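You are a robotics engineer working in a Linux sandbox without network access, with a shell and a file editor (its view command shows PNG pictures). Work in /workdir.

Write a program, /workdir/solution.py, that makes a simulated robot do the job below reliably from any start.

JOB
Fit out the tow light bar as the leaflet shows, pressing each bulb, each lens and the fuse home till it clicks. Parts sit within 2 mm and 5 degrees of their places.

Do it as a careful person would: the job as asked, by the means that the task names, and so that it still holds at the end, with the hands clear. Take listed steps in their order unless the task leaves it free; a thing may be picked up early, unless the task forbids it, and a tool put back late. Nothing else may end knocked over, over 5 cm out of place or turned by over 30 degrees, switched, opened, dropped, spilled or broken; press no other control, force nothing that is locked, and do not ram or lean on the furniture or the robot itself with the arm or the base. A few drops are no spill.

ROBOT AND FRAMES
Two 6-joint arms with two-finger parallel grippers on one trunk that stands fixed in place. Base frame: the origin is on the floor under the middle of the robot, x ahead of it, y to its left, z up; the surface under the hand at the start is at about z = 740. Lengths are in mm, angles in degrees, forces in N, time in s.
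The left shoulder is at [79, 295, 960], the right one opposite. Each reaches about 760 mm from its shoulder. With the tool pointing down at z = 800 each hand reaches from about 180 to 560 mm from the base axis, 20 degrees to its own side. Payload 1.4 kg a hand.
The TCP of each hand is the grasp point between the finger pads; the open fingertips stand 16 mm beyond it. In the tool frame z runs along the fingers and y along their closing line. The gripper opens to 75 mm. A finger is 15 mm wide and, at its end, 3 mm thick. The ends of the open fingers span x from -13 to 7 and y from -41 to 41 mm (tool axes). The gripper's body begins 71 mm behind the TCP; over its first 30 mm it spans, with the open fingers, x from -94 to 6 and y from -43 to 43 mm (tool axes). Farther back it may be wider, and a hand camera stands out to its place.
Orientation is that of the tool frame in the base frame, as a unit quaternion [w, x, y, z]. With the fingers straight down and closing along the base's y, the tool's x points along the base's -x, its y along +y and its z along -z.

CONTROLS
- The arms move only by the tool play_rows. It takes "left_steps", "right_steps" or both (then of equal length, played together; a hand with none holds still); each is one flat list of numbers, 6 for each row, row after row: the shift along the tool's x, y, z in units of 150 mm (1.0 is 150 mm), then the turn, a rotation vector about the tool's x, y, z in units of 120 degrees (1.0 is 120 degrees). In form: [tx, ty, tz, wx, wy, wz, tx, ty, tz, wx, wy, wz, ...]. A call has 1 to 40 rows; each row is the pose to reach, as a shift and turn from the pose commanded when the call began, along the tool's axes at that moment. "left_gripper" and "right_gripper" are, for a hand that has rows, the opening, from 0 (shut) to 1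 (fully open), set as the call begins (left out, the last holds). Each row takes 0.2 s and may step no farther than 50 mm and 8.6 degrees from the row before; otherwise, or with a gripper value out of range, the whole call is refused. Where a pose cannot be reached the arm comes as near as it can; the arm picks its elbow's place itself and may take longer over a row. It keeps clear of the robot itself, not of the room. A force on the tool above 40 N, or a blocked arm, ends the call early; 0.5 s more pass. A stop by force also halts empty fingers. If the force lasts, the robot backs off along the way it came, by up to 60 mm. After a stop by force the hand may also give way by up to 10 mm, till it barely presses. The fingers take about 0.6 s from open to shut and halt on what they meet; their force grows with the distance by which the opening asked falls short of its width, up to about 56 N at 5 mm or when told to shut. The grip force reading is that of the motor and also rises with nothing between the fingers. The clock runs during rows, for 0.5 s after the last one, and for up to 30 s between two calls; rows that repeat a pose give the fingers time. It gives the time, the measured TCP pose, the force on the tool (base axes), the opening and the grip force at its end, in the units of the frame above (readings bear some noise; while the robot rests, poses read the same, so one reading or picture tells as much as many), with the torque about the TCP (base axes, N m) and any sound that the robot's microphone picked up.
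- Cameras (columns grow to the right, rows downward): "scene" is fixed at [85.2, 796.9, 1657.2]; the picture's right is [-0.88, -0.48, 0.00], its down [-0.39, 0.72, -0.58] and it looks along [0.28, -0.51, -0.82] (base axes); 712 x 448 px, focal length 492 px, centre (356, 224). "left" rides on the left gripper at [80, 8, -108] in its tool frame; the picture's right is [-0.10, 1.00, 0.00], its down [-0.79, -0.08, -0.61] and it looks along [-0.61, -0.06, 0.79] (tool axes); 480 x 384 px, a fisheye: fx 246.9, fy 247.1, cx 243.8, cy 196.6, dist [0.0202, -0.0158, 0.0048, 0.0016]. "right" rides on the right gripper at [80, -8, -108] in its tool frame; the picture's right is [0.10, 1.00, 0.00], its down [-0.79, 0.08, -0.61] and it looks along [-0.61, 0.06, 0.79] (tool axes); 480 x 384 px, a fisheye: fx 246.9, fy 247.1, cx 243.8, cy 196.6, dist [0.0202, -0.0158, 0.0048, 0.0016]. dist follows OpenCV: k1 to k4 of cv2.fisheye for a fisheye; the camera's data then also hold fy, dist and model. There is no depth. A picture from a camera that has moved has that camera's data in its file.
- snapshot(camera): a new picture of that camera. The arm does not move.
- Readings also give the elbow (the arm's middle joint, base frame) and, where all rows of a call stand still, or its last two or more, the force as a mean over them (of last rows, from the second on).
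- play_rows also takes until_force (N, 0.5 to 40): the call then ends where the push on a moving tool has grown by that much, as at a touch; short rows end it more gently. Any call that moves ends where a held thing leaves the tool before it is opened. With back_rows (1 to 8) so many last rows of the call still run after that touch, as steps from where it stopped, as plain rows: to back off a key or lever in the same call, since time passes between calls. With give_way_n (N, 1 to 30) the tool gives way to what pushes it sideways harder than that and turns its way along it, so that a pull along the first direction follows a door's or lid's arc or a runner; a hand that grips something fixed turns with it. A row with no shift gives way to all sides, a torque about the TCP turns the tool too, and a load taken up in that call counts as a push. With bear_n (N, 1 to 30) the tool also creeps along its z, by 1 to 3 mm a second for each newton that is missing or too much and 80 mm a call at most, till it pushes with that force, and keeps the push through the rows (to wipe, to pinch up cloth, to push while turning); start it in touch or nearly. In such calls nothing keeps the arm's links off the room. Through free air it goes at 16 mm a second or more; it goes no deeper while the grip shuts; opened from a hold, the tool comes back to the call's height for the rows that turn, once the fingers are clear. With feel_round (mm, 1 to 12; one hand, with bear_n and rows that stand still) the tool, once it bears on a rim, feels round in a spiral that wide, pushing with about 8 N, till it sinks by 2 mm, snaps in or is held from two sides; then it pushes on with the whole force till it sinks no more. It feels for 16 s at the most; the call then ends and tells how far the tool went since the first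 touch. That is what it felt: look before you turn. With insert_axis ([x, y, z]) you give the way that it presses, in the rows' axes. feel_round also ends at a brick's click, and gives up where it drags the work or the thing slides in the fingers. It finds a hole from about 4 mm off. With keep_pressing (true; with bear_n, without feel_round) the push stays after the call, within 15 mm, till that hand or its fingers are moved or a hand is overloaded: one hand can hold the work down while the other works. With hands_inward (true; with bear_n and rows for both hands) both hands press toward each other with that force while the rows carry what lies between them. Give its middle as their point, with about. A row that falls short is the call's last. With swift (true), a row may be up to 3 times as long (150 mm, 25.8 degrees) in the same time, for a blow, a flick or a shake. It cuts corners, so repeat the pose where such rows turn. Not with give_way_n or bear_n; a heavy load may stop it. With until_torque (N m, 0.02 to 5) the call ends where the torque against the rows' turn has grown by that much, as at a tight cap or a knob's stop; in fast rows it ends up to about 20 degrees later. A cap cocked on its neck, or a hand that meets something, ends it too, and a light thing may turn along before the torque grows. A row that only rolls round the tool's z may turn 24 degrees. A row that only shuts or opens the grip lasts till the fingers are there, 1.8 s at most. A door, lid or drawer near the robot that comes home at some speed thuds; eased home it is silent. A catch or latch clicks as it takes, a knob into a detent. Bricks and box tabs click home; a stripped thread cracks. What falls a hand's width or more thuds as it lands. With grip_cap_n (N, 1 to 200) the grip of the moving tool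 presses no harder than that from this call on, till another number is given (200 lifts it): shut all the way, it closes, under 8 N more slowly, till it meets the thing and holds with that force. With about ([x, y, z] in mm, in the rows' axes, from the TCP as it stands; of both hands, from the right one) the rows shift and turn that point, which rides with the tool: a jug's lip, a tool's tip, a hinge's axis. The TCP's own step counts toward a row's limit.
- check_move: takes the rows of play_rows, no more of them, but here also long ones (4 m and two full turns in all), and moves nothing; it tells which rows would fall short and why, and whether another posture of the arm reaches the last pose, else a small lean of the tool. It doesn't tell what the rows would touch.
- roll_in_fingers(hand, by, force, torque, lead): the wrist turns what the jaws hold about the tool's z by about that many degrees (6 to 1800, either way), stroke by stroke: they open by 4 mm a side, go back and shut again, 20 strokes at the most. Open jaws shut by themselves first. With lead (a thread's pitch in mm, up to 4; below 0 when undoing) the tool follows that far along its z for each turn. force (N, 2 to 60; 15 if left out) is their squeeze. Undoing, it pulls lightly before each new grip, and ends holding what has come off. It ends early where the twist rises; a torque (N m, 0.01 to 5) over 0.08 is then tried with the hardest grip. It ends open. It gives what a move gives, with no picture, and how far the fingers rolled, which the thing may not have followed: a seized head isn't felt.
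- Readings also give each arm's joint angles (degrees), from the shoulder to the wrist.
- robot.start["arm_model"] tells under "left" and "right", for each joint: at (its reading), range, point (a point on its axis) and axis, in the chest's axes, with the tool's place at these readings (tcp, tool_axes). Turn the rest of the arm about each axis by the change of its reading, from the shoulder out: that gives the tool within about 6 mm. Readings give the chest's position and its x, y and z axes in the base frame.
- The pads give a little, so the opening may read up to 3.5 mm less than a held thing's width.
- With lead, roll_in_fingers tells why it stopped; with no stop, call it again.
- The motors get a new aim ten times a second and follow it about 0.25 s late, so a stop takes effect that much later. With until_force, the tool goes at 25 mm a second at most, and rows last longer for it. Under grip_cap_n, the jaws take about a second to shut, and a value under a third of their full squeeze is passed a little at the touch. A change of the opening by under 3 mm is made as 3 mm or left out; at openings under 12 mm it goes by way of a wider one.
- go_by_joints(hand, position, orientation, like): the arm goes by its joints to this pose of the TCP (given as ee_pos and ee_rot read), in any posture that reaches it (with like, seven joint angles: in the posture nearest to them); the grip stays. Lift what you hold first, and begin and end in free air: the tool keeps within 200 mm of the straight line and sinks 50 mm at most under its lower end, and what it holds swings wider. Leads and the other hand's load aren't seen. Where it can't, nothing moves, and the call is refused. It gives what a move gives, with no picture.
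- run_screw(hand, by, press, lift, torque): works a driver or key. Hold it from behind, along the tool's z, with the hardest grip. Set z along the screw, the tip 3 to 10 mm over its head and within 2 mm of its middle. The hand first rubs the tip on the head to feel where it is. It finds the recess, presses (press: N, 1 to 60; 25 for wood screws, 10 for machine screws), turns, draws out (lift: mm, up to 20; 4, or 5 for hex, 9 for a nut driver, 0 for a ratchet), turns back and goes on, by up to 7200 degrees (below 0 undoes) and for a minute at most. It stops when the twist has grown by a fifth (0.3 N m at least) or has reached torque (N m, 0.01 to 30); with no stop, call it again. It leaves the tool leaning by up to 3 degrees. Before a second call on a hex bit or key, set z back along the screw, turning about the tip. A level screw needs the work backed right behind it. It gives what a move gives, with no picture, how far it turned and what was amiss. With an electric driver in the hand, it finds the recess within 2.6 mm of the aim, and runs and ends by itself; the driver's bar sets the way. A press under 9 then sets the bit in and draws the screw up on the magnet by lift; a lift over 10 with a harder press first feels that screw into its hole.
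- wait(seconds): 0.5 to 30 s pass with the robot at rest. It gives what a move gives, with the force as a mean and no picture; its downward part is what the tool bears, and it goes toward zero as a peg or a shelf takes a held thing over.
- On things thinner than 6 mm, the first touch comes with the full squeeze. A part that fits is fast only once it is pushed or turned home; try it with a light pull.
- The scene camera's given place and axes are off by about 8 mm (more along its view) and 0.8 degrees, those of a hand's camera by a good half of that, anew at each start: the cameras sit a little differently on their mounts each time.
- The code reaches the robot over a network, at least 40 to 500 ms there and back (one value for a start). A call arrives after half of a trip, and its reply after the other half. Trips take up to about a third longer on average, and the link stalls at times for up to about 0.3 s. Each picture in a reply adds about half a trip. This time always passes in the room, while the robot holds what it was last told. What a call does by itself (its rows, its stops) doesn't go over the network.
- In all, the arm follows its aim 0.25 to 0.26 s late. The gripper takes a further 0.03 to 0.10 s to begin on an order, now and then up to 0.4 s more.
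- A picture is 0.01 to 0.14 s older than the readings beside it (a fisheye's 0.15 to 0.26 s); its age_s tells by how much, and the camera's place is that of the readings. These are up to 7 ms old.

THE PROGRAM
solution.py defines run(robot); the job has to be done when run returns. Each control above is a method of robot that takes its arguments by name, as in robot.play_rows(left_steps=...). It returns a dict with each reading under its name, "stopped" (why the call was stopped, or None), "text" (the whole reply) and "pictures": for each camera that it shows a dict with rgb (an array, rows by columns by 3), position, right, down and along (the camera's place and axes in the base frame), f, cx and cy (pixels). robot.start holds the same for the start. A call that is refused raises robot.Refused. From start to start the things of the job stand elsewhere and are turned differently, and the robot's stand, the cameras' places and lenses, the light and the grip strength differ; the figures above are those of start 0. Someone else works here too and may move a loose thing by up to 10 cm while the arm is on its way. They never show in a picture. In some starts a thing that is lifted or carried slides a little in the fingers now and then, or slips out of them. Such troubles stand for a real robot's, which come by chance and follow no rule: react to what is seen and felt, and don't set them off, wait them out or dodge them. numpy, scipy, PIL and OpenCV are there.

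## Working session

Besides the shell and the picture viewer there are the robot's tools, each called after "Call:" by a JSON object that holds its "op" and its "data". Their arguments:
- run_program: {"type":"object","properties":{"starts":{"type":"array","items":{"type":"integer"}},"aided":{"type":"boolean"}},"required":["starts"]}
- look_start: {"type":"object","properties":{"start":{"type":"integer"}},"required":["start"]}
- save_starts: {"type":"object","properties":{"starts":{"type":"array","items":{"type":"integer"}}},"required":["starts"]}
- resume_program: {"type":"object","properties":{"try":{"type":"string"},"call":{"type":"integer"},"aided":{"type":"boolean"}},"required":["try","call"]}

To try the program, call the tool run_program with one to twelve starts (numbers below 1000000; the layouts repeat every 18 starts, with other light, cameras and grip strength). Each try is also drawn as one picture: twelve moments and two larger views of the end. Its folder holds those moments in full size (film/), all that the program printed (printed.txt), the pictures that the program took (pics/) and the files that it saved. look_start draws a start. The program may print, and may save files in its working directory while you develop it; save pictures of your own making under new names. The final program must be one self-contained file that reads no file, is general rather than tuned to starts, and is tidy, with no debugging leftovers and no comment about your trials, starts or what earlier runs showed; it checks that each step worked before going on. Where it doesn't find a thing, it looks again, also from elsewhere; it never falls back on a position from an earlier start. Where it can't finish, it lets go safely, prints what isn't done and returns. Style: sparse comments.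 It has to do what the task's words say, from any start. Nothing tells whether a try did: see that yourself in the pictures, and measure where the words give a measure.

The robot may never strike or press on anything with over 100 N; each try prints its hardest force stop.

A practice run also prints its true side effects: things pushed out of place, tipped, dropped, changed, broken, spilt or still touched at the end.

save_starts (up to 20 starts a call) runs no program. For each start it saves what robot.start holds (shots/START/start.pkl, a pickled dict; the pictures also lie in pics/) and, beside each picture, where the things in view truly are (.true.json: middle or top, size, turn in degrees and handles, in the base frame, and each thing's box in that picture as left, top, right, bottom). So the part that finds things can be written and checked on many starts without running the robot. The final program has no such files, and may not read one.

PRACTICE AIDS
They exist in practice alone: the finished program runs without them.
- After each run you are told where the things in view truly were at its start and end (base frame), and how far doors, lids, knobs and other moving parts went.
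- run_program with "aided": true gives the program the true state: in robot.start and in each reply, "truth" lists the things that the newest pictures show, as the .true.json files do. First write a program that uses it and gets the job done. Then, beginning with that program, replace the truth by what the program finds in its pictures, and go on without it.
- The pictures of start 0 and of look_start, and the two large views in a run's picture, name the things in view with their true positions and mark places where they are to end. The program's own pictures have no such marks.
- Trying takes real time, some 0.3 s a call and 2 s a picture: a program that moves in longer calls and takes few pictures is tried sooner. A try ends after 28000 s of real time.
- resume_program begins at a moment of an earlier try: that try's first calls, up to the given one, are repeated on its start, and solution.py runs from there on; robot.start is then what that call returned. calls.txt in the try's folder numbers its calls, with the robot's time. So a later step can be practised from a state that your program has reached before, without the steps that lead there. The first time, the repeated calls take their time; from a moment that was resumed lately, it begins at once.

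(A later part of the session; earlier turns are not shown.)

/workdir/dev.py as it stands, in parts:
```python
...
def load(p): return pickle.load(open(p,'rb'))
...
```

```bash
cd /workdir && cat src/f_parts.py src/g_scene.py
```

```text
# --------------------------------------------------------------- the parts

class Solid:
    """A prism with round corners, given by its extents in the frame of a pose."""

    def __init__(self, pose, xs, ys, zs, radius=0.0):
        low, high = np.array([xs, ys, zs], float).T
        self.into, self.half, self.radius = inv(pose @ shift(*(low + high) / 2)), (high - low) / 2, radius

    def local(self, points):
        return points @ self.into[:3, :3].T + self.into[:3, 3]

    def distance(self, points):
        x, y, z = np.moveaxis(np.abs(self.local(points)) - self.half + (self.radius, self.radius, 0), -1, 0)
        side = np.hypot(np.maximum(x, 0), np.maximum(y, 0)) + np.minimum(np.maximum(x, y), 0) - self.radius
        return np.hypot(np.maximum(side, 0), np.maximum(z, 0)) + np.minimum(np.maximum(side, z), 0)

    def hides(self, eye, points, margin=0.0):
        start = self.local(eye)
        way = self.local(points) - start + 1e-9
        middle, half = -start / way, (self.half + margin - 0.2 * self.radius) / np.abs(way)
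        return (middle - half).max(axis=-1).clip(0) < (middle + half).min(axis=-1).clip(None, 1)


def rod(radius, low, high):
    return (-radius, radius), (-radius, radius), (low, high), radius


def lathe(*profile):
    return np.vstack([circle(radius, 40, z) for radius, z in profile])


@dataclass
class Pinch:
    """Ways to take a part as it lies that will do to move it across the table."""

    along: float            # the middle of the pinch on the part's axis
    width: float
    headings: tuple = tuple(range(0, 180, 15))
    breadth: float = 0.0    # how much a skew widens it
    slopes: tuple = (0,)
    shorts: tuple = (0,)    # how far short of the middle the fingers may stay
    tilts: tuple = tuple(range(-44, 53, 8))


@dataclass(eq=False)
class Kind:
    """A kind of part in one attitude on the table. Its z points up once it is fitted."""

    name: str
    pieces: list            # convex point sets, the colour mix that rises outward, the heights that show
    bodies: list
    tint: tuple             # the mix of log colours that tells it from the wood
    blob: tuple             # least and most radius of that colour from above
    pinches: list           # the first is the one square to its axis
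    foot: float             # how far its lower end is under the origin
    rest: float             # height of the origin on the table
    pad: tuple              # where the pinch sits between the fingers
    squeeze: float
    lean: float = 20 * DEG  # the tool's best angle to its axis
    lying: float = 0.0
    spins: int = 24
    skew: float = 0.01      # how freely it turns between the pads, other than round their line
    wobble: float = 0.01    # how far it may tilt as it rests
    close_up: list = None
    righted: "Kind" = None  # if it has fallen over, what a quarter turn makes of it

    @property
    def upright(self):
        return self.righted.upright if self.righted else self

    @property
    def sideways(self):
        return np.sin(self.lying) > 0.5

    @property
    def width(self):
        return self.pinches[0].width

    @property
    def shapes(self):
        return [points for points, _, _ in self.pieces]

    @property
    def hull(self):
        return np.vstack(self.shapes + [circle(body[3], 40, body[2][0]) for body in self.bodies if len(body) > 3])

    @property
    def top(self):
        return max(body[2][1] for body in self.bodies)

    @property
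    def slack(self):
        """How it may sit in the fingers, by the axes of SIGHT: as usual, after sliding, and when taken askew."""
        skew = self.skew
        slack = np.array([(1, 0.3, 1, skew, 0.025, skew), (4, 0.3, 4, skew, 0.1, skew),
                          (1.5, 0.3, 1.5, 6 * skew, 0.025, 6 * skew)])
        if self.sideways:   # the picture of a slim part tells little of its depth and pitch
            slack[:, 2:5] = 0.05, 0.002, 0.002
        return slack

    def resting(self, x, y, yaw=0.0):
        return shift(x, y, self.rest) @ spin(yaw) @ frame(rot([0, self.lying, 0]))

    def righting(self):
        """Its pose just over the table, a quarter turn nearer to upright."""
        turned = frame(rot([0, self.lying - 88 * DEG, 0]))
        return shift(z=1.5 - apply(turned, self.hull)[:, 2].min()) @ turned

    def outline(self, view, pose):
        rows = []
        for points, mix, (low, high) in self.pieces:
            edges = silhouette(view.eye(pose), points, mix, 1.5)
            rows.append(edges[(edges[:, 2] > low) & (edges[:, 2] < high)])
        return np.vstack(rows)

    def details(self, view, pose):
        """The edges that show from close by, against any background."""
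        return np.vstack([silhouette(view.eye(pose), points, GREY, 1.5) for points in self.close_up or self.shapes])


def lens(name, mix, tint):
    dome = lathe((25.6, -16), (25.6, 5.7), (24.1, 14.8), (20.5, 25.5), (14.9, 34.3), (8.5, 39.2))
    return Kind(name, [(dome, mix, WHOLE)], [rod(25.6, -16, 18), rod(22, 18, 32), rod(15, 32, 41)], tint, (11, 40),
                [Pinch(0, 51, shorts=(0, 8))], foot=16.0, rest=16.0, pad=(0, 0, 9.5), squeeze=30)


def fallen(righted, lying, rest, pinch, **more):
    return replace(righted, righted=righted, lying=lying * DEG, lean=(lying - 38) * DEG, rest=rest, pinches=[pinch],
                   spins=24 if lying == 180 else 2, **more)


def fallen_lens(kind):
    on_side = fallen(kind, 105, 26.7, Pinch(-3, 51, (-10, 0, 10), 20), pad=(0, 0, 5))
    return on_side, fallen(on_side, 180, 41.0, Pinch(-3, 51), wobble=0.15)


WHOLE = (-np.inf, np.inf)
PALE = (0, 0, 1)
WHITE = lens("white lens", -COOL, PALE)
RED = lens("red lens", (-0.6, 0.6, 0), (1, -1, 0))
AMBER = lens("amber lens", (-0.5, 0, 0.5), (0, 1, -1))
CUP = Kind("cup", [(lathe((21.9, 3)), -COOL, WHOLE)], [rod(21.9, -14, 3)], None, None,
           [Pinch(0, 43, shorts=(0, 7)), Pinch(3, 43, shorts=(0, 6, 11), tilts=(52, 55))],
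           foot=14.0, rest=14.0, pad=(0, 0, 8), squeeze=30,
           close_up=[lathe((21.7, 3)), lathe((20.1, 3)), lathe((21.6, 3), (21.6, -14))])
CUP_ON_EDGE = fallen(CUP, 90, 21.9, Pinch(-5.5, 43, (-10, 0, 10), 17), tint=PALE, blob=(4, 20),
                     pieces=[(lathe((21.9, 3), (21.9, -14)), -COOL, WHOLE)])
CUP_OVERTURNED = fallen(CUP_ON_EDGE, 180, 3.0, Pinch(-5.5, 43, shorts=(0, 7)), tint=None,
                        pieces=[(lathe((21.9, -14)), -COOL, WHOLE)])
BULB = Kind("bulb", [(lathe((6, -16.5), (10.9, -7.5), (12.5, -1.5), (12.3, 3.5), (10.8, 8.5), (8, 12.5), (1.5, 14.8)),
                      -COOL, (-15, np.inf)),
                     (lathe((6.4, -30.5), (6.6, -16.5)), (-0.3, -0.7, 0.7), (-np.inf, -17.5))],
            [rod(12.5, -9, 9), rod(8, -30.5, 15)], PALE, (5, 18),
            [Pinch(0, 25, range(-45, 46, 15), slopes=range(-30, 31, 15), shorts=(-4, 0, 4)),
             Pinch(-8, 46, (75, 90, 105), shorts=(-4, 0, 4))],
            foot=30.5, rest=12.5, pad=(-1, 0, 5), squeeze=35, lean=45 * DEG, lying=79 * DEG, skew=0.035,
            close_up=[lathe((6.6, -15), (7.4, -13), (8.3, -11), (9.4, -9), (10.6, -7), (11.6, -4.8), (12.2, -2), (12.25, 2),
                            (12.05, 6), (11.5, 8), (10.6, 10), (9.1, 12), (5.5, 14.4), (1.5, 15.4)),
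                      lathe((6.9, -30.5), (6.9, -15))])
FUSE = Kind("fuse", [(corners((-4.1, 4.1), (-14.4, 14.4), (-10.7, 10.7)), (1, -1, 0), WHOLE)]
            + [(corners((-0.3, 0.3), (4.4 * side, 12.5 * side), (-23.3, -10.7)), -COOL, (-np.inf, -13.5))
               for side in (1, -1)],
            [((-4.1, 4.1), (-14.4, 14.4), (-23.3, 10.7))], (-1, 1, 0), (4, 20),
            [Pinch(0, 29, (-24, -12, 0, 12, 24), 21, shorts=(-5, 0, 5)), Pinch(-6.3, 34, (78, 90, 102), 29, shorts=(-7, 7))],
            foot=23.3, rest=4.4, pad=(-2, 0, 11), squeeze=35, lean=55 * DEG, lying=90 * DEG, spins=2)
FUSE_ON_EDGE = fallen(FUSE, 90, 14.4, Pinch(0, 8.2, (-10, 0, 10), 21), pad=(0, 0, 7), blob=(2, 20),
                      pieces=[(points[:, [1, 0, 2]], mix, heights) for points, mix, heights in FUSE.pieces],
                      bodies=[((-14.4, 14.4), (-4.1, 4.1), (-23.3, 10.7))])
FUSE_ON_HEAD = fallen(FUSE_ON_EDGE, 90, 10.7, Pinch(0, 8.2, (-10, 0, 10), 29),
                      pieces=[(corners((-10.7, 10.7), (-4.1, 4.1), (-14.4, 14.4)), (1, -1, 0), WHOLE)],
                      bodies=[((-23.3, 10.7), (-4.1, 4.1), (-14.4, 14.4))])
KINDS = CUP, BULB, WHITE, RED, AMBER, FUSE
STANDING = FUSE_ON_EDGE, FUSE_ON_HEAD
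FALLEN = (CUP_ON_EDGE, CUP_OVERTURNED, *fallen_lens(WHITE), *fallen_lens(RED), *fallen_lens(AMBER), *STANDING)


@dataclass(eq=False)
class Part:
    kind: Kind
    pose: np.ndarray
    belief: float = 0.0
    clarity: float = 0.0    # how well the latest views showed its pose

    @property
    def place(self):
        return self.pose[:3, 3]

    @property
    def yaw(self):
        return np.arctan2(-self.pose[0, 1], self.pose[1, 1])

    @property
    def on_bar(self):
        return self.place[2] > BAR_TOP + 8

    def solids(self):
        return [Solid(self.pose, *body) for body in self.kind.bodies]

    def is_like(self, other):
        turned = self.kind.sideways and abs(wrap(self.yaw - other.yaw)) > 25 * DEG
        return self.kind is other.kind and norm(self.place - other.place) < 7 and not turned

    def overlaps(self, other):
        return norm((self.place - other.place)[:2]) < max(0.4 * (self.kind.width + other.kind.width), 20)


# --------------------------------------------------------------- the scene

TABLE_X, TABLE_Y = (-395.0, 330.0), (-640.0, 600.0)
TABLE = Solid(np.eye(4), TABLE_X, TABLE_Y, (-50, 0))
CELL = 2.0
RACK, LEAFLET = ((-20, 20), (-152.5, 152.5)), ((0, 40), (-216, 216))
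RACK_TOP, LEAFLET_LEAN = 19.0, 30 * DEG


def robot_body(base):
    """The robot's mounting plate and shoulders."""
    return [Solid(base, (-200, 165), (-445, 445), (845, 905))] + [
        Solid(base @ shift(60, y), *rod(75, 900, 1020)) for y in (-297, 297)]


def table_grid(step, z):
    return np.stack(np.broadcast_arrays(np.arange(*TABLE_X, step)[:, None], np.arange(*TABLE_Y, step), z), -1)


def sharpness(eyes, points):
    """How well a place is seen: 1 from 250 mm straight above."""
    distance = norm(eyes - points, axis=-1)
    return ((eyes - points)[..., 2] / distance).clip(0) ** 2 * 250 / distance.clip(150)


def room(tools, balls, solids):
    """How near the balls come to any solid, for each pose of the tool."""
    points = apply(tools, balls[..., :3])
    radii = np.broadcast_to(balls[..., 3], points.shape[:-1])
    gaps = np.full(len(points), 60.0)
    for solid in solids:
        near = solid.distance(tools[:, :3, 3] - 100 * tools[:, :3, 2]) < 200
        gaps[near] = np.minimum(gaps[near], (solid.distance(points[near]) - radii[near]).min(axis=-1))
    return gaps


def plan_view(view, z):
    """The table from above as log colours over that of the wood, and where that is known."""
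    pixels = view.pixels(table_grid(CELL, z))
    tone, known = np.log(view.colours(pixels).clip(0) + 12), view.is_free(pixels)
    wood = np.log(np.median(view.rgb[view.free > 0], axis=0) + 12) if view.free.any() else 0
    return tone - wood, known


def peaks(score, least, apart):
    top = cv2.dilate(score, np.ones((2 * int(apart / CELL) + 1,) * 2))
    _, _, _, middles = cv2.connectedComponentsWithStats(((score == top) & (score > least)).astype(np.uint8))
    return middles[1:, ::-1].round().astype(int)


def ring_contrast(plan, known, radius):
    grey, total = (plan @ COOL).astype(np.float32), 0
    for way in circle(1 / CELL, 24)[:, :2]:
        inner, outer = (tuple(-np.round(way * r).astype(int)) for r in (radius - 1, radius + 3))
        step = (np.roll(grey, inner, (0, 1)) - np.roll(grey, outer, (0, 1))).clip(-0.1, 0.2)
        total = total + step * np.roll(known, outer, (0, 1)) / (24 * 0.2)
    return total


def fit_part(kind, views, pose, reaches, freedom=12.0):
    sigma = [freedom, freedom, 1.0, kind.wobble, kind.wobble, 0.4 if kind.sideways else 0.001]
    return Fit(views, pose, kind.outline, sigma, reaches, 6.0)


def is_overturned(view, place):
    """Whether a cup shows its even, matt underside rather than its patchy mirror."""
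    rings = (circle(7, 32, 17), np.vstack([circle(radius, 32, 17) for radius in (13, 15.5, 18)]))
    hole, face = (np.log(view.colours(view.pixels(ring + place * (1, 1, 0))).clip(0) + 12) @ COOL for ring in rings)
    dark, bright = np.percentile(face, (10, 90))
    return dark - np.median(hole) > bright - dark - 0.3


def spot_parts(view, kinds):
    """Guesses at the parts that a view of the bare table shows."""
    level = 15.0
    plan, known = plan_view(view, level)
    grid = table_grid(CELL, level)
    known &= sharpness(view.pose[:3, 3], grid) > 0.12
    for kind in kinds:
        if kind.tint is None:
            spots = peaks(ring_contrast(plan, known, kind.width / 2), 0.35, 16)
        else:
            patches = cv2.morphologyEx(np.uint8(plan @ kind.tint > 0.65), cv2.MORPH_CLOSE, np.ones((3, 3))) * known
            radii = CELL * cv2.distanceTransform(patches, cv2.DIST_L2, 5)
            spots = [spot for spot in peaks(radii, kind.blob[0], 12) if radii[tuple(spot)] < kind.blob[1]]
        for spot in spots:
            x, y, _ = view.on_level(view.pixels(grid[tuple(spot)]), kind.rest + 3)
            yaws = np.arange(0, 360, 45) * DEG if kind.sideways else [0]
            fit = max((fit_part(kind, [view], kind.resting(x, y, yaw), (7, 4, 2.5, 2)) for yaw in yaws),
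                      key=lambda fit: fit.hits)
            if fit.share > 0.25:
                yield Part(kind, fit.pose)


def match_board(evidence, extents, margin, yaws):
    """Where a rectangle fits best on a plan of evidence for it."""
    span = np.arange(-250, 251, CELL)
    cells = np.stack(np.broadcast_arrays(span[:, None], span, 0), -1)
    best = (-np.inf, None)
    for yaw in yaws:
        inside = Solid(spin(yaw), *extents, (-99, 99)).distance(cells)
        behind = (cells @ spin(yaw)[:3, 0] > extents[0][1]) & (margin > 20)
        kernel = (inside < 0) - 1.0 * ((inside >= 0) & (inside < margin) & ~behind)
        score = cv2.filter2D(evidence, -1, kernel, borderType=cv2.BORDER_CONSTANT)
        at = np.unravel_index(np.argmax(score), score.shape)
        best = max(best, (score[at] / np.sum(inside < 0), shift(*table_grid(CELL, 0)[at]) @ spin(yaw)), key=lambda b: b[0])
    return best[1] if best[0] > 0.35 else None


class Scene:
    def __init__(self, robot_base):
        self.robot_base = robot_base
        self.rack = self.leaflet = None
        self.loose, self.fitted = [], []
        self.kinds = list(KINDS)    # those looked for

    def expect_fallen(self, kind):
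        self.kinds += [other for other in FALLEN if other.upright is kind.upright and other not in self.kinds]

    def furniture(self):
        here = np.eye(4)
        solids = [Solid(here, BAR_X, BAR_Y, (0, BAR_TOP), 6),
                  Solid(shift(*HOLDER[:2]), (-7.5, 7.5), (-17.5, 17.5), (0, HOLDER[2]))] + robot_body(self.robot_base)
        solids += [Solid(shift(y=y), (-66, 55), (-15, 15), (0, 13)) for y in (190, -230)]
        for socket in SOCKETS:
            solids += [Solid(shift(*socket), *rod(31, 0, RING_Z + 3)), Solid(shift(*socket), *rod(9.6, 0, SOCKET_TOP))]
        if self.rack is not None:
            solids.append(Solid(self.rack, *RACK, (0, RACK_TOP)))
        if self.leaflet is not None:
            solids.append(Solid(self.leaflet @ frame(rot([0, LEAFLET_LEAN, 0])), (-4, 180), (-220, 220), (-4, 305)))
        return solids

    def obstacles(self, but=None):
        unknown = [Solid(np.eye(4), (80, 400), (-450, 450), (0, 270))] if self.leaflet is None else []
        return self.furniture() + unknown + self.parts(but)

    def parts(self, but=None):
        return [solid for part in self.loose + self.fitted if part is not but for solid in part.solids()]

    def bare(self, view):
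        """The view with only those pixels left that would show the bare table."""
        rows, columns = np.indices(view.free.shape)[:, ::2, ::2]
        ground = view.on_level(np.stack([columns, rows], -1) + 0.5, 0)
        keep = TABLE.distance(ground) < 0.1
        for solid in self.furniture() + [solid for part in self.fitted for solid in part.solids()]:
            keep[keep] = ~solid.hides(view.pose[:3, 3], ground[keep], 1.5)
        view = copy.copy(view)
        view.free = view.free & keep.repeat(2, axis=0).repeat(2, axis=1)
        return view

    def place_furniture(self, views):
        known, self.rack, self.leaflet = (self.rack, self.leaflet), None, None
        tan = pale = weight = 0
        for view in map(self.bare, views):
            (high, shown), (low, _) = plan_view(view, RACK_TOP), plan_view(view, 0)
            trust = shown * sharpness(view.pose[:3, 3], table_grid(CELL, 0)) ** 2
            tan = tan + trust * ((high[..., 0] > 0.3) & (np.abs(high[..., 2] - high[..., 0]) < 0.3))
            pale = pale + trust * (low[..., 2] > 0.65)
            weight = weight + trust
        behind = table_grid(CELL, 0)[..., 0] > BAR_X[1]
        found = (match_board(tan / (weight + 1e-3), RACK, 8, np.arange(-30, 30.1, 1) * DEG),
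                 match_board(pale / (weight + 1e-3) * behind, LEAFLET, 25, np.arange(-30, 30.1, 1.5) * DEG))
        self.rack, self.leaflet = (old if new is None else new for old, new in zip(known, found))

    def shown(self, view, part):
        """The share of a part's outline that stands out against the bare table."""
        edges = apply(part.pose, part.kind.outline(view, part.pose)[:, :3])
        shown = view.is_free(view.pixels(edges))
        for other in self.loose:
            if other.belief > 1 and 30 < norm(other.place - part.place) < 150:
                for solid in other.solids():
                    shown &= ~solid.hides(view.pose[:3, 3], edges)
        return shown.mean()

    def update(self, views):
        """Adds what the views show, and weighs each loose part by how well its outline fits."""
        views = [self.bare(view) for view in views]
        spotted = [list(spot_parts(view, self.kinds)) for view in views]
        for guess in itertools.chain(*spotted):
            if not any(part.is_like(guess) for part in self.loose):
                self.loose.append(copy.copy(guess))
        for part in self.loose:
            belief, part.clarity = min(part.belief, 1.5), 0.0
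            for view, guesses in zip(views, spotted):
                sharp = min(sharpness(view.pose[:3, 3], part.place), 0.8)
                shown = self.shown(view, part) if sharp > 0.1 and not part.on_bar else 0
                if shown > 0.3:
                    starts = [part.pose] + [guess.pose for guess in guesses if part.is_like(guess)]
                    fit = max((fit_part(part.kind, [view], start, (5, 3, 2, 2), 4.0) for start in starts),
                              key=lambda fit: fit.hits)
                    if CUP_OVERTURNED in self.kinds and part.kind in (CUP, CUP_OVERTURNED) and shown > 0.7:
                        fit.share *= is_overturned(view, fit.pose[:3, 3]) == (part.kind is CUP_OVERTURNED)
                    belief += 6 * (fit.share / shown - 0.38) * shown * min(sharp / 0.3, 1)
                    if fit.share / shown > 0.4 and fit.share * sharp > max(part.clarity, 0.1):
                        part.clarity, part.pose = fit.share * sharp, fit.pose
            part.belief = belief
        parts, self.loose = self.loose, []
        for part in sorted(parts, key=lambda part: -part.belief):
            if part.belief > 0.3 and not any(part.overlaps(other) for other in self.loose):
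                self.loose.append(part)
```

```bash
cd /workdir && cat src/e_model.py src/d_hand.py src/i_survey.py; sed -n 60,147p src/a_geo.py; cat x9.py x11.py
```

```text
# ------------------------------------------------------------- calibration

def read_pose(reading, side):
    w, x, y, z = reading[side + "_ee_rot"]
    return frame(Rotation.from_quat([x, y, z, w]).as_matrix(), reading[side + "_ee_pos"])


def gravity_torques(pose, points, axes):
    centres = [(points[..., 1, :] + points[..., 2, :]) / 2, (points[..., 2, :] + points[..., 3, :]) / 2,
               points[..., 4, :], pose[..., :3, 3] - 110 * pose[..., :3, 2] - 40 * pose[..., :3, 0]]
    torques = 0
    for centre, mass, joints in zip(centres, (1.2, 1.0, 0.4, 0.8), (2, 3, 4, 6)):
        moment = np.cross(centre[..., None, :] - points, -0.00981 * mass * UP)
        torques = torques + dot(axes, moment) * (np.arange(6) < joints)
    return torques


class ArmModel:
    """Where tool and camera truly are for given joint readings, learnt from sightings of the bar."""

    # Twist of the base, joint offsets, sag per N m, twist of the camera's mount about the TCP.
    SIGMA = np.r_[200, 400, 10, 0.015, 0.015, 0.15, 0, [0.04] * 5, 0, 0.002, 0.002, 0.005, 0.005, 0,
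                  0.4, 0.4, 0.5, 0.008, 0.008, 0.008]
    PLAY = 0.12 * DEG

    def __init__(self, start, side):
        joints = np.array(start["arm_model"][side]["point"]) + start["chest position"]
        self.base = shift(joints[0, 0], joints[0, 1], joints[1, 2])
        picture = start["pictures"][side]
        axes = Rotation.from_matrix(np.c_[picture["right"], picture["down"], picture["along"]]).as_matrix()
        self.given_mount = inv(read_pose(start, side)) @ frame(axes, picture["position"])
        self.mount_known = False
        self.guess = shift(-550, 0, -TABLE_Z) @ self.base
        self.values = np.zeros(len(self.SIGMA))
        self.sightings = []

    def placed(self, values=None):
        return self.guess @ twist((self.values if values is None else values)[..., :6])

    def mount(self, values=None):
        return twist((self.values if values is None else values)[..., 18:]) @ self.given_mount

    def errors(self, q, values=None):
        values = self.values if values is None else values
        return values[..., 6:12] + values[..., 12:18] * gravity_torques(*chain(q))

    def tool(self, q, values=None):
        return self.placed(values) @ chain(q + self.errors(q, values))[0]

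    def joints(self, pose):
        """The joint readings at which the tool truly has this pose."""
        true = joints_for(inv(self.placed()) @ pose)
        return true - self.errors(true - self.errors(true))

    def jacobian(self, q, point):
        base = self.placed()
        local = jacobian(q + self.errors(q), (inv(base) @ np.r_[point, 1])[:3])
        return np.kron(np.eye(2), base[:3, :3]) @ local

    def robot_base(self):
        """The frame in which the robot reads its poses, as far as the tool's true place tells."""
        q = np.array([sighting[0] for sighting in self.sightings] or [TUCKED])
        return shift(*np.mean(self.tool(q) - self.base @ chain(q)[0], axis=0)[:3, 3])

    def learn_mount(self, picture, opening):
        view, outline = View(picture, self.given_mount), finger_outline(opening)
        sigma = [4, 4, 4, 0.008, 0.008, 0.008]
        fits = [Fit([view], shift(*guess), lambda _, pose: seen_from(view.eye(pose), outline), sigma,
                    (8, 5, 3, 2, 1.5, 1.5), 5) for guess in corners((-4, 4), (-4, 4), (-4, 4))]
        best = max(fits, key=lambda fit: fit.hits)
        if best.share > 0.45:
            self.given_mount, self.mount_known = inv(best.pose) @ self.given_mount, True

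    def learn(self, q, camera, information):
        play = self.jacobian(q, np.zeros(3)) * self.PLAY
        noise = 4 * inv(information + 1e-6 * np.eye(6)) + play @ play.T + np.diag([0.1] * 3 + [1e-6] * 3)
        self.sightings.append((q, inv(camera), np.linalg.cholesky(inv(noise)).T))
        qs, seen, whiten = (np.array(column) for column in zip(*self.sightings))
        probes = np.vstack([0 * self.SIGMA, np.diag(self.SIGMA * 1e-4)])
        for _ in range(4):
            values = (self.values + probes)[:, None]
            gap = untwist(self.tool(qs, values) @ self.mount(values) @ seen)
            misfit = np.einsum("nij,knj->kni", whiten, gap)
            misfit /= np.sqrt(1 + np.sum(misfit[0] ** 2, axis=1, keepdims=True) / 40)
            slope = (misfit[1:] - misfit[0]).reshape(len(self.SIGMA), -1) * 1e4
            drift = self.values / np.maximum(self.SIGMA, 1e-9)
            step = np.linalg.solve(slope @ slope.T + np.eye(len(slope)), -slope @ misfit[0].ravel() - drift)
            self.values = self.values + step * self.SIGMA


# ---------------------------------------------------------------- the hand

FULL_OPENING = 75.0
FINGER_FRONT = 6.0
# Sections of a finger in tool axes: z, x of the back edge, inner and outer face beyond the half opening.
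FINGER = np.array([[12.5, -5, 0, 2.7], [1.5, -14, -0.2, 4.6], [-13.5, -29, 0.8, 7.2], [-31.5, -48, 2.6, 14.6],
                   [-47.5, -75, 3.7, 21.4], [-55, -94, 4.2, 24], [-72, -94, 4.5, 24]])
FINGERTIP = FINGER[0, 0]
SIGHT = frame(rot([0, -35 * DEG, 0]))   # its z runs from the camera to the fingertips


def finger_outline(opening):
    rows = []
    for side in (1, -1):
        line = [(back, side * (opening / 2 + inner), z) for z, back, inner, _ in FINGER[3::-1]]
        line.append((FINGER_FRONT, side * opening / 2, FINGERTIP))
        line += [(FINGER_FRONT, side * (opening / 2 + outer), z) for z, _, _, outer in FINGER[:5]]
        line = line[::-side]
        rows += [straight(a, b, 5, (1, 0, 0)) for a, b in zip(line, line[1:])]
    return np.vstack(rows)


def cover_hand(view, tool, opening):
    for side in (1, -1):
        sections = [corners((back, FINGER_FRONT), side * (opening / 2 + np.array([inner, outer])), (z,))
                    for z, back, inner, outer in FINGER]
        for a, b in zip(sections, sections[1:]):
            view.cover(np.vstack([a, b]), tool, 2)
    view.cover(corners((-94, 8), np.linspace(-43, 43, 5), (-64, -110)), tool, 3)


def finger_points():
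    """Points on the shut fingers, and the side that each opens to."""
    rows = []
    for z in (12.5, 7, 1.5, -6, -13.5, -22, -31.5, -37, -42, -47.5, -55, -72):
        back, inner, outer = (np.interp(-z, -FINGER[:, 0], FINGER[:, k]) for k in (1, 2, 3))
        for x, side in itertools.product(np.linspace(back, FINGER_FRONT, 3 + int(-back / 18)), (1, -1)):
            rows += [(x, side * y, z, side) for y in (inner, outer)]
    return np.array(rows)


FINGER_POINTS = finger_points()


def hand_balls(opening, mount):
    """Balls (x, y, z, radius) that stand for the fingers, the body and the camera."""
    camera = mount[:3, 3] - 11 * mount[:3, 2]
    body = [(x, y, -82, 15) for x in (-80, -56, -32, -8) for y in (-29, 0, 29)]
    body += [(-44, 0, -115, 32), (-44, 0, -145, 32), (-80, 0, -105, 22), (-44, 0, -185, 65), (*camera, 17)]
    body += [(*(camera + share * ((-14, 0, -135) - camera)), 10) for share in (0.25, 0.5, 0.75)]
    spread = np.outer(np.r_[FINGER_POINTS[:, 3], np.zeros(len(body))], (0, 0.5, 0, 0))
    return np.vstack([FINGER_POINTS * (1, 1, 1, 0), body]) + np.multiply.outer(opening, spread)


def route(arm, scene, goal, opening):
    """Joint waypoints to the goal, drawing the arm in and up as far as is needed."""
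    solids, balls = scene.obstacles() + [TABLE], arm.balls(opening)
    for share in (0, 0.2, 0.4, 0.7, 1):
        stops = [arm.q] + [q + share * (tucked(q[0]) - q) for q in (arm.q, goal)] + [goal]
        path = np.vstack([np.linspace(a, b, n) for a, b, n in zip(stops, stops[1:], (10, 50, 10))])
        gaps = np.minimum(room(arm.model.tool(path), balls, solids), room(arm.aim_at(path), balls, robot_body(np.eye(4))))
        if gaps.min() >= min(25, gaps[0] - 4, gaps[-1] - 4):
            break
    return stops[1:] if share else [goal]


class Lookouts:
    """Safe postures to take pictures from."""

    def __init__(self, arm, scene, random):
        low, high = (-70, 200, -110, -100, -35), (95, 640, 110, 100, 40)
        swivel, reach, height, turn, tilt = random.uniform(low, high, (4000, 5)).T
        swivel = arm.outward * swivel * DEG
        places = np.c_[reach * np.cos(swivel), reach * np.sin(swivel), height]
        q = joints_for(frame(tool_axes(swivel + turn * DEG, tilt * DEG), places))
        q = q[(joint_room(q) > 8 * DEG) & (np.abs(q[:, 4]) < 30 * DEG)]
        tools = arm.model.tool(q)
        safe = room(tools, arm.balls(FULL_OPENING), scene.obstacles()) > 45
        self.q = q[safe & (tools[:, 1, 3] > TABLE_Y[0]) & (tools[:, 1, 3] < TABLE_Y[1])]
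        self.cameras = arm.model.tool(self.q) @ arm.model.mount()
        self.solids = scene.furniture() + [solid for part in scene.fitted for solid in part.solids()]
        self.lens = View(arm.robot.start["pictures"][arm.side], arm.model.mount())
        cover_hand(self.lens, np.eye(4), FULL_OPENING)
        self.lens.free = cv2.erode(self.lens.free, np.ones((41, 41)), borderValue=0)

    def sight(self, points, cameras, solids=()):
        """How well each camera shows each point."""
        eyes = cameras[:, None, :3, 3]
        shown = self.lens.is_free(self.lens.pixels(apply(inv(cameras), points), self.lens.pose))
        for solid in solids:
            near = solid.distance(points) < 130
            shown[:, near] &= ~solid.hides(eyes, points[near])
        return shown * sharpness(eyes, points)

    def for_bar(self, known):
        """A posture that shows much of the bar and differs from the known ones."""
        worth = self.sight(BAR_CREASES[::7, :3], self.cameras).clip(0, 1.2).sum(axis=1)
        novelty = np.min([norm((self.q - q) * (2, 1.5, 1, 1, 1.5, 0.6), axis=1) for q in known], axis=0)
        return self.q[np.argmax(np.minimum(worth, (0.55 if len(known) > 1 else 0.9) * worth.max()) * novelty)]

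    def covering(self, points, views, most):
        """Postures that, with the views at hand, show each point about twice."""
        need = np.full(len(points), 1.2)
        for view in views:
            need -= self.sight(points, view.pose[None], self.solids)[0].clip(0, 0.6)
        gains, chosen = self.sight(points, self.cameras, self.solids).clip(0, 0.6), []
        for _ in range(most):
            worth = np.minimum(gains, need.clip(0)).sum(axis=1)
            best = np.argmax(worth)
            if worth[best] < 0.015 * len(points):
                break
            chosen.append(self.q[best])
            need = need - gains[best]
            gains[norm(self.cameras[:, :3, 3] - self.cameras[best, :3, 3], axis=1) < 80] = 0
        return sorted(chosen, key=lambda q: q[0])
    turn = Rotation.from_matrix(T[..., :3, :3].reshape(-1, 3, 3)).as_rotvec()
    return np.concatenate([T[..., :3, 3], turn.reshape(T.shape[:-2] + (3,))], axis=-1)


def apply(T, points):
    return points @ np.swapaxes(T[..., :3, :3], -1, -2) + T[..., None, :3, 3]


def tool_axes(heading, tilt):
    """Fingers leaning from straight down toward the heading, closing level."""
    heading, tilt = np.broadcast_arrays(heading, tilt)
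    ahead = np.stack([np.cos(heading), np.sin(heading), 0 * heading], -1)
    z = ahead * np.sin(tilt)[..., None] - UP * np.cos(tilt)[..., None]
    y = np.cross(UP, ahead)
    return np.stack([np.cross(y, z), y, z], -1)


def circle(radius, n, z=0.0):
    a = np.linspace(0, 2 * np.pi, n, endpoint=False)
    return np.c_[radius * np.cos(a), radius * np.sin(a), np.full(n, z)]


def corners(xs, ys, zs):
    return np.array(list(itertools.product(xs, ys, zs)), float)


# -------------------------------------------------------------- kinematics

SHOULDER, UPPER_ARM, FOREARM, WRIST, TOOL_X, TOOL_Z = 20.0, 264.0, 252.25, 74.0, 44.0, 166.3
JOINT_LOW = np.array([-140, -25, -158, -99, -84, -115]) * DEG
JOINT_HIGH = np.array([140, 170, -8, 71, 84, 115]) * DEG
JOINT_STIFFNESS = np.array([80, 80, 80, 10, 10, 10]) * 1000.0


def chain(q):
    """Tool pose, joint points and joint axes, from the shoulder's upright axis."""
    swivel, side, roll = q[..., 0], q[..., 4, None], q[..., 5, None]
    out = np.stack([np.cos(swivel), np.sin(swivel), 0 * swivel], -1)
    left = np.cross(UP, out)
    slope = np.cumsum(q[..., 1:4], axis=-1)[..., None]
    links = np.cos(slope) * out[..., None, :] + np.sin(slope) * UP
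    shoulder = SHOULDER * out
    elbow = shoulder + UPPER_ARM * links[..., 0, :]
    wrist = elbow + FOREARM * links[..., 1, :]
    hub = wrist + WRIST * links[..., 2, :]
    hinge = np.cross(links[..., 2, :], left)
    z = np.cos(side) * links[..., 2, :] + np.sin(side) * left
    x = -np.cos(roll) * hinge - np.sin(roll) * np.cross(z, hinge)
    pose = frame(np.stack([x, np.cross(z, x), z], -1), hub + TOOL_X * x + TOOL_Z * z)
    points = np.stack([0 * out, shoulder, elbow, wrist, hub, hub], -2)
    axes = np.stack([0 * out + UP, -left, -left, -left, np.cross(links[..., 2, :], left), z], -2)
    return pose, points, axes


def joints_for(T):
    """Joint angles for tool poses; a pose out of reach gets a straight elbow."""
    x, z = T[..., :3, 0], T[..., :3, 2]
    hub = T[..., :3, 3] - TOOL_X * x - TOOL_Z * z
    swivel = np.arctan2(hub[..., 1], hub[..., 0])
    out = np.stack([np.cos(swivel), np.sin(swivel), 0 * swivel], -1)
    left = np.cross(UP, out)
    last = np.arctan2(z[..., 2], dot(z, out))
    last = wrap(last + np.pi / 2) - np.pi / 2
    hinge = -np.sin(last)[..., None] * out + np.cos(last)[..., None] * UP
    reach = dot(hub, out) - WRIST * np.cos(last) - SHOULDER
    rise = hub[..., 2] - WRIST * np.sin(last)
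    cosine = (reach ** 2 + rise ** 2 - UPPER_ARM ** 2 - FOREARM ** 2) / (2 * UPPER_ARM * FOREARM)
    bend = np.arccos(np.clip(cosine, -1, 1))
    first = np.arctan2(rise, reach) + np.arctan2(FOREARM * np.sin(bend), UPPER_ARM + FOREARM * np.cos(bend))
    side = np.arcsin(np.clip(dot(z, left), -1, 1))
    roll = np.arctan2(-dot(x, np.cross(z, hinge)), -dot(x, hinge))
    return np.stack([swivel, first, -bend, last - first + bend, side, roll], -1)


def joint_room(q):
    return np.minimum(q - JOINT_LOW, JOINT_HIGH - q).min(axis=-1)


def jacobian(q, point):
    _, points, axes = chain(q)
    return np.vstack([np.cross(axes, point - points).T, axes.T])


TUCKED = joints_for(frame(tool_axes(0.0, 10 * DEG), (300, 0, 10)))


def tucked(swivel):
    return np.r_[swivel, TUCKED[1:]]
# experiment: only the farthest cup
_begin = Job.begin
def begin(self):
    _begin(self)
    self.steps = [self.steps[0][4:]]
    cups = [p for p in self.scene.loose if p.kind is CUP]
    far = max(cups, key=lambda p: p.place[0] + 0.2 * p.place[1])
    others = [p.place.copy() for p in cups if p is not far]
    note("FAR", far.place, far.belief, far.clarity)
    self.planner.candidates = lambda slots: [p for p in self.scene.loose if p.kind.upright is CUP and all(norm(p.place - o) > 15 for o in others)][:1]
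    self.planner.rescuing = lambda steps: Move(np.inf)
    searches = []
    _search = self.search
    def search():
        searches.append(1)
        if len(searches) < 2: _search()
    self.search = search
    return True
Job.begin = begin
# experiment (resumed): a cup sits cocked on socket 5
_init0 = Job.__init__
def init0(self, robot):
    robot.start["pictures"] = {side: robot.robot.snapshot(camera=side)["pictures"][side] for side in ("left", "right")}
    _init0(self, robot)
Job.__init__ = init0
_begin = Job.begin
def begin(self):
    _begin(self)
    self.steps = [self.steps[0][4:]]
    self.planner.rescuing = lambda steps: Move(np.inf)
    note("FIN", self.finish(self.steps[0][0], self.arms[0]))
    return True
Job.begin = begin
```

```bash
cd /workdir && ls shots | head -30; ls shots/0 shots/0/pics; python - <<'E'
import json,glob,numpy as np
for s in sorted(glob.glob('shots/*'),key=lambda s:int(s.split('/')[1])):
    f=[x for x in glob.glob(s+'/pics/*scene*.true.json')]
    if not f: continue
    d=json.load(open(f[0]))
    things=d if isinstance(d,list) else d.get('things',d)
    out=[]
    for t in things:
        n=t.get('name')
        p=t.get('middle') or t.get('top')
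        if p is None: continue
        r=min(np.hypot(p[0]-79,p[1]-295),np.hypot(p[0]-79,p[1]+295))
        if any(k in n for k in('cup','lens','bulb','fuse','reflector')) and r>570: out.append(f"{n[:12]}({p[0]:.0f},{p[1]:.0f})r{r:.0f}")
    print(s,' '.join(out))
E
```

```text
0
1
10
11
12
13
14
15
16
17
18
2
3
36
4
5
6
7
8
9
shots/0:
pics
start.pkl

shots/0/pics:
000_left.json
000_left.png
000_left.true.json
000_right.json
000_right.png
000_right.true.json
000_scene.json
000_scene.png
000_scene.true.json
shots/0 
shots/1 
shots/2 
shots/3 
shots/4 
shots/5 
shots/6 
shots/7 
shots/8 
shots/9 
shots/10 
shots/11 
shots/12 
shots/13 
shots/14 
shots/15 
shots/16 
shots/17 
shots/18 
shots/36 
```

```bash
cd /workdir && ls runs/035_start406 && grep -n -i "MOVE\|Setback\|Stopped\|hover\|take\|width" runs/035_start406/printed.txt | head -60 | cut -c1-170
```

```text
calls.pkl
calls.txt
film
film.png
log.txt
notes.pkl
pics
printed.txt
solution.py
states.pkl
1:Stopped: no cup could be fitted
```

```bash
cd /workdir; head -c 1500 shots/0/pics/000_scene.true.json; echo; grep -n -i "MOVE\|Setback\|Stopped\|hover\|take\|width" runs/035_start406/log.txt | head -60 | cut -c1-170
```

```text
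{"time_s": 0.0, "things": [{"name": "reflector cup", "centre": [312.0, 411.0, 748.0], "size": [43.0, 43.0, 17.0], "yaw": 3.0, "tilt": 0, "foot_top_z": [740.0, 757.0], "box": [334, 287, 355, 310]}, {"name": "reflector cup", "centre": [544.0, 541.0, 748.0], "size": [43.0, 43.0, 17.0], "yaw": 148.0, "tilt": 0, "foot_top_z": [740.0, 757.0], "box": [202, 290, 226, 313]}, {"name": "reflector cup", "centre": [641.0, -21.0, 748.0], "size": [43.0, 43.0, 17.0], "yaw": -170.0, "tilt": 0, "foot_top_z": [740.0, 757.0], "box": [307, 109, 323, 125]}, {"name": "reflector cup", "centre": [731.0, 508.0, 748.0], "size": [43.0, 43.0, 17.0], "yaw": 50.0, "tilt": 0, "foot_top_z": [740.0, 757.0], "box": [142, 242, 165, 263]}, {"name": "reflector cup", "centre": [675.0, -232.0, 748.0], "size": [43.0, 43.0, 17.0], "yaw": 155.0, "tilt": 0, "foot_top_z": [740.0, 757.0], "box": [334, 66, 347, 76]}, {"name": "push-in bulb", "centre": [497.0, 237.0, 751.0], "size": [25.0, 25.0, 46.0], "yaw": 118.0, "tilt": 79, "foot_top_z": [733.0, 769.0], "box": [302, 196, 319, 213]}, {"name": "amber beehive lens", "centre": [506.0, -215.0, 768.0], "size": [51.0, 51.0, 57.0], "yaw": -60.0, "tilt": 0, "foot_top_z": [740.0, 797.0], "box": [383, 74, 402, 96]}, {"name": "push-in bulb", "centre": [491.0, 407.0, 754.0], "size": [25.0, 25.0, 46.0], "yaw": 76.0, "tilt": 101, "foot_top_z": [734.0, 775.0], "box": [266, 250, 279, 271]}, {"name": "red beehive lens", "centre": [314.0, 627.0, 768.0], "size": [51.0, 51.0, 57.0], "yaw":
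30:67 MOVE cup [-82.8 -377.4 14.1] right 0.02 cup 1 20.00
32:69 hover 4.63 72.20
33:69 take [-0.1 -1.0 -1.0] 4.63 72.20
35:73 width 42.10
46:90 MOVE cup [-225.4 347.7 13.7] left 0.06 cup 4 20.00
48:94 hover 4.64 72.29
49:94 take [1.2 -0.2 -0.7] 4.64 72.29
51:102 width 41.70
62:120 MOVE cup [3.5 465.2 14.4] left 0.10 cup 2 24.00
64:122 hover 4.42 69.27
65:122 take [2.6 0.5 -1.4] 4.42 69.27
67:130 width 42.10
78:148 MOVE cup [149.6 345.2 13.7] left 1.29 cup 5 40.00
80:150 hover 4.04 49.46
81:150 take [3.2 -0.8 -1.6] 4.04 49.46
83:155 width 0.00
89:170 MOVE cup [174.7 -310.9 15.0] right 1.72 cup 3 40.00
91:174 hover 4.34 44.68
92:174 take [-0.4 -0.7 -2.7] 4.34 44.68
94:178 width 42.30
113:207 MOVE cup [223.8 395.2 14.0] left 63.09 [-95.0 -420.0 14.0] 55.00
115:211 hover 3.93 26.98
116:211 take [1.9 2.3 -2.4] 3.93 26.98
118:221 width 0.00
```

```bash
cd /workdir; python - <<'E'
import json,glob,numpy as np
for s in range(18):
    d=json.load(open(f'shots/{s}/pics/000_scene.true.json'))['things']
    out=[]
    for t in d:
        n=t['name']; p=t.get('centre')
        if p is None: continue
        r=min(np.hypot(p[0]-79,p[1]-295),np.hypot(p[0]-79,p[1]+295))
        if any(k in n for k in('cup','lens','push-in','blade')) and r>560: out.append(f"{n.split()[-1]}({p[0]:.0f},{p[1]:.0f})r{r:.0f}")
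    print(s,' '.join(out))
E
sed -n 78,125p runs/035_start406/log.txt | cut -c1-150
```

```text
0 cup(641,-21)r625 cup(731,508)r686 cup(675,-232)r599
1 lens(629,-106)r582 lens(589,564)r577
2 cup(632,475)r582 bulb(567,-5)r568
3 lens(590,-535)r565 lens(574,32)r561
4 cup(559,-602)r570
5 
6 lens(657,-456)r600 bulb(629,-1)r624
7 lens(578,40)r560
8 cup(687,-168)r621 cup(624,570)r610 bulb(622,106)r575 bulb(640,309)r561
9 cup(623,543)r598 cup(685,-355)r609
10 cup(663,480)r613 cup(685,-177)r617
11 lens(704,-466)r648
12 lens(704,-403)r634
13 cup(680,345)r603 lens(677,-220)r603
14 cup(657,323)r579
15 cup(663,189)r594 bulb(574,12)r570 lens(660,-453)r602
16 cup(566,-625)r588 cup(649,-111)r599 cup(579,-714)r652
17 lens(534,-636)r569
148 MOVE cup [149.6 345.2 13.7] left 1.29 cup 5 40.00
150 bar 0 0.00 [0.0 0.0 0.0]
150 hover 4.04 49.46
150 take [3.2 -0.8 -1.6] 4.04 49.46
154 at [0.0 -0.1 -0.0]
155 width 0.00
155 TROUBLE the cup is not between the fingers as it should be
164 bar 0 0.00 [0.0 0.0 0.0]
166 bar 22 0.92 [0.3 0.5 -0.5]
168 bar 22 0.85 [-0.0 -0.3 0.3]
170 bar 87 0.75 [-1.4 -1.8 -0.2]
170 MOVE cup [174.7 -310.9 15.0] right 1.72 cup 3 40.00
174 bar 0 0.00 [0.0 0.0 0.0]
174 hover 4.34 44.68
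174 take [-0.4 -0.7 -2.7] 4.34 44.68
177 at [-0.6 0.1 -0.2]
178 width 42.30
181 held [-0.5 -0.1 0.4] [-0.2 -0.6 0.1]
185 bar 154 0.53 [-0.5 -0.2 -0.1]
185 held [-0.0 0.1 0.2] [0.1 0.6 -0.1]
188  step [0.0 0.0] [0.5 0.1 54.4] [1.3 1.2 0.2]
189  step [0.0 0.0] [0.4 0.1 52.1] [-1.1 -0.6 0.0]
190  step [0.0 0.0] [-0.1 0.5 51.9] [-1.3 -0.7 2.5]
190 touch [0.0 0.0] [-0.1 0.5 51.9] 2.50
192 held [-0.1 0.0 0.4] [0.0 0.3 -0.0]
196  step [-1.0 -1.0] [-0.7 -0.5 58.2] [-0.5 0.2 -0.3]
197  step [-1.0 -1.0] [0.7 0.8 58.5] [0.3 0.1 -0.2]
198  step [-1.0 -1.0] [-0.8 -0.6 52.2] [-0.4 0.5 0.1]
199  step [-1.0 -1.0] [-0.7 -0.3 51.3] [-1.1 0.4 -0.2]
200  step [-1.0 -1.0] [-0.4 -0.6 48.1] [0.4 1.1 -0.4]
201  step [-0.4 -0.6] [-0.5 -0.5 44.9] [-0.1 0.3 0.5]
202 held [0.0 0.0 -0.0] [-0.1 0.4 0.1]
202 end [-0.6 -0.5 44.9] 0.50
207 bar 137 0.51 [-1.1 0.4 -0.7]
207 seated [-0.1 -0.7 -0.1] -0.17 0.75 1.86
207 MOVE cup [223.8 395.2 14.0] left 63.09 [-95.0 -420.0 14.0] 55.00
211 bar 0 0.00 [0.0 0.0 0.0]
211 hover 3.93 26.98
211 take [1.9 2.3 -2.4] 3.93 26.98
220 at [0.4 -0.3 0.6]
221 width 0.00
221 TROUBLE the cup is not between the fingers as it should be
228 bar 240 0.73 [0.2 -1.6 0.6]
230 bar 0 0.00 [0.0 0.0 0.0]
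232 bar 9 0.90 [-0.3 0.0 -0.1]
234 bar 112 0.78 [-0.2 0.7 -0.6]
234 TROUBLE no cup is in sight and in reach
236 bar 186 0.70 [0.6 0.1 0.2]
```

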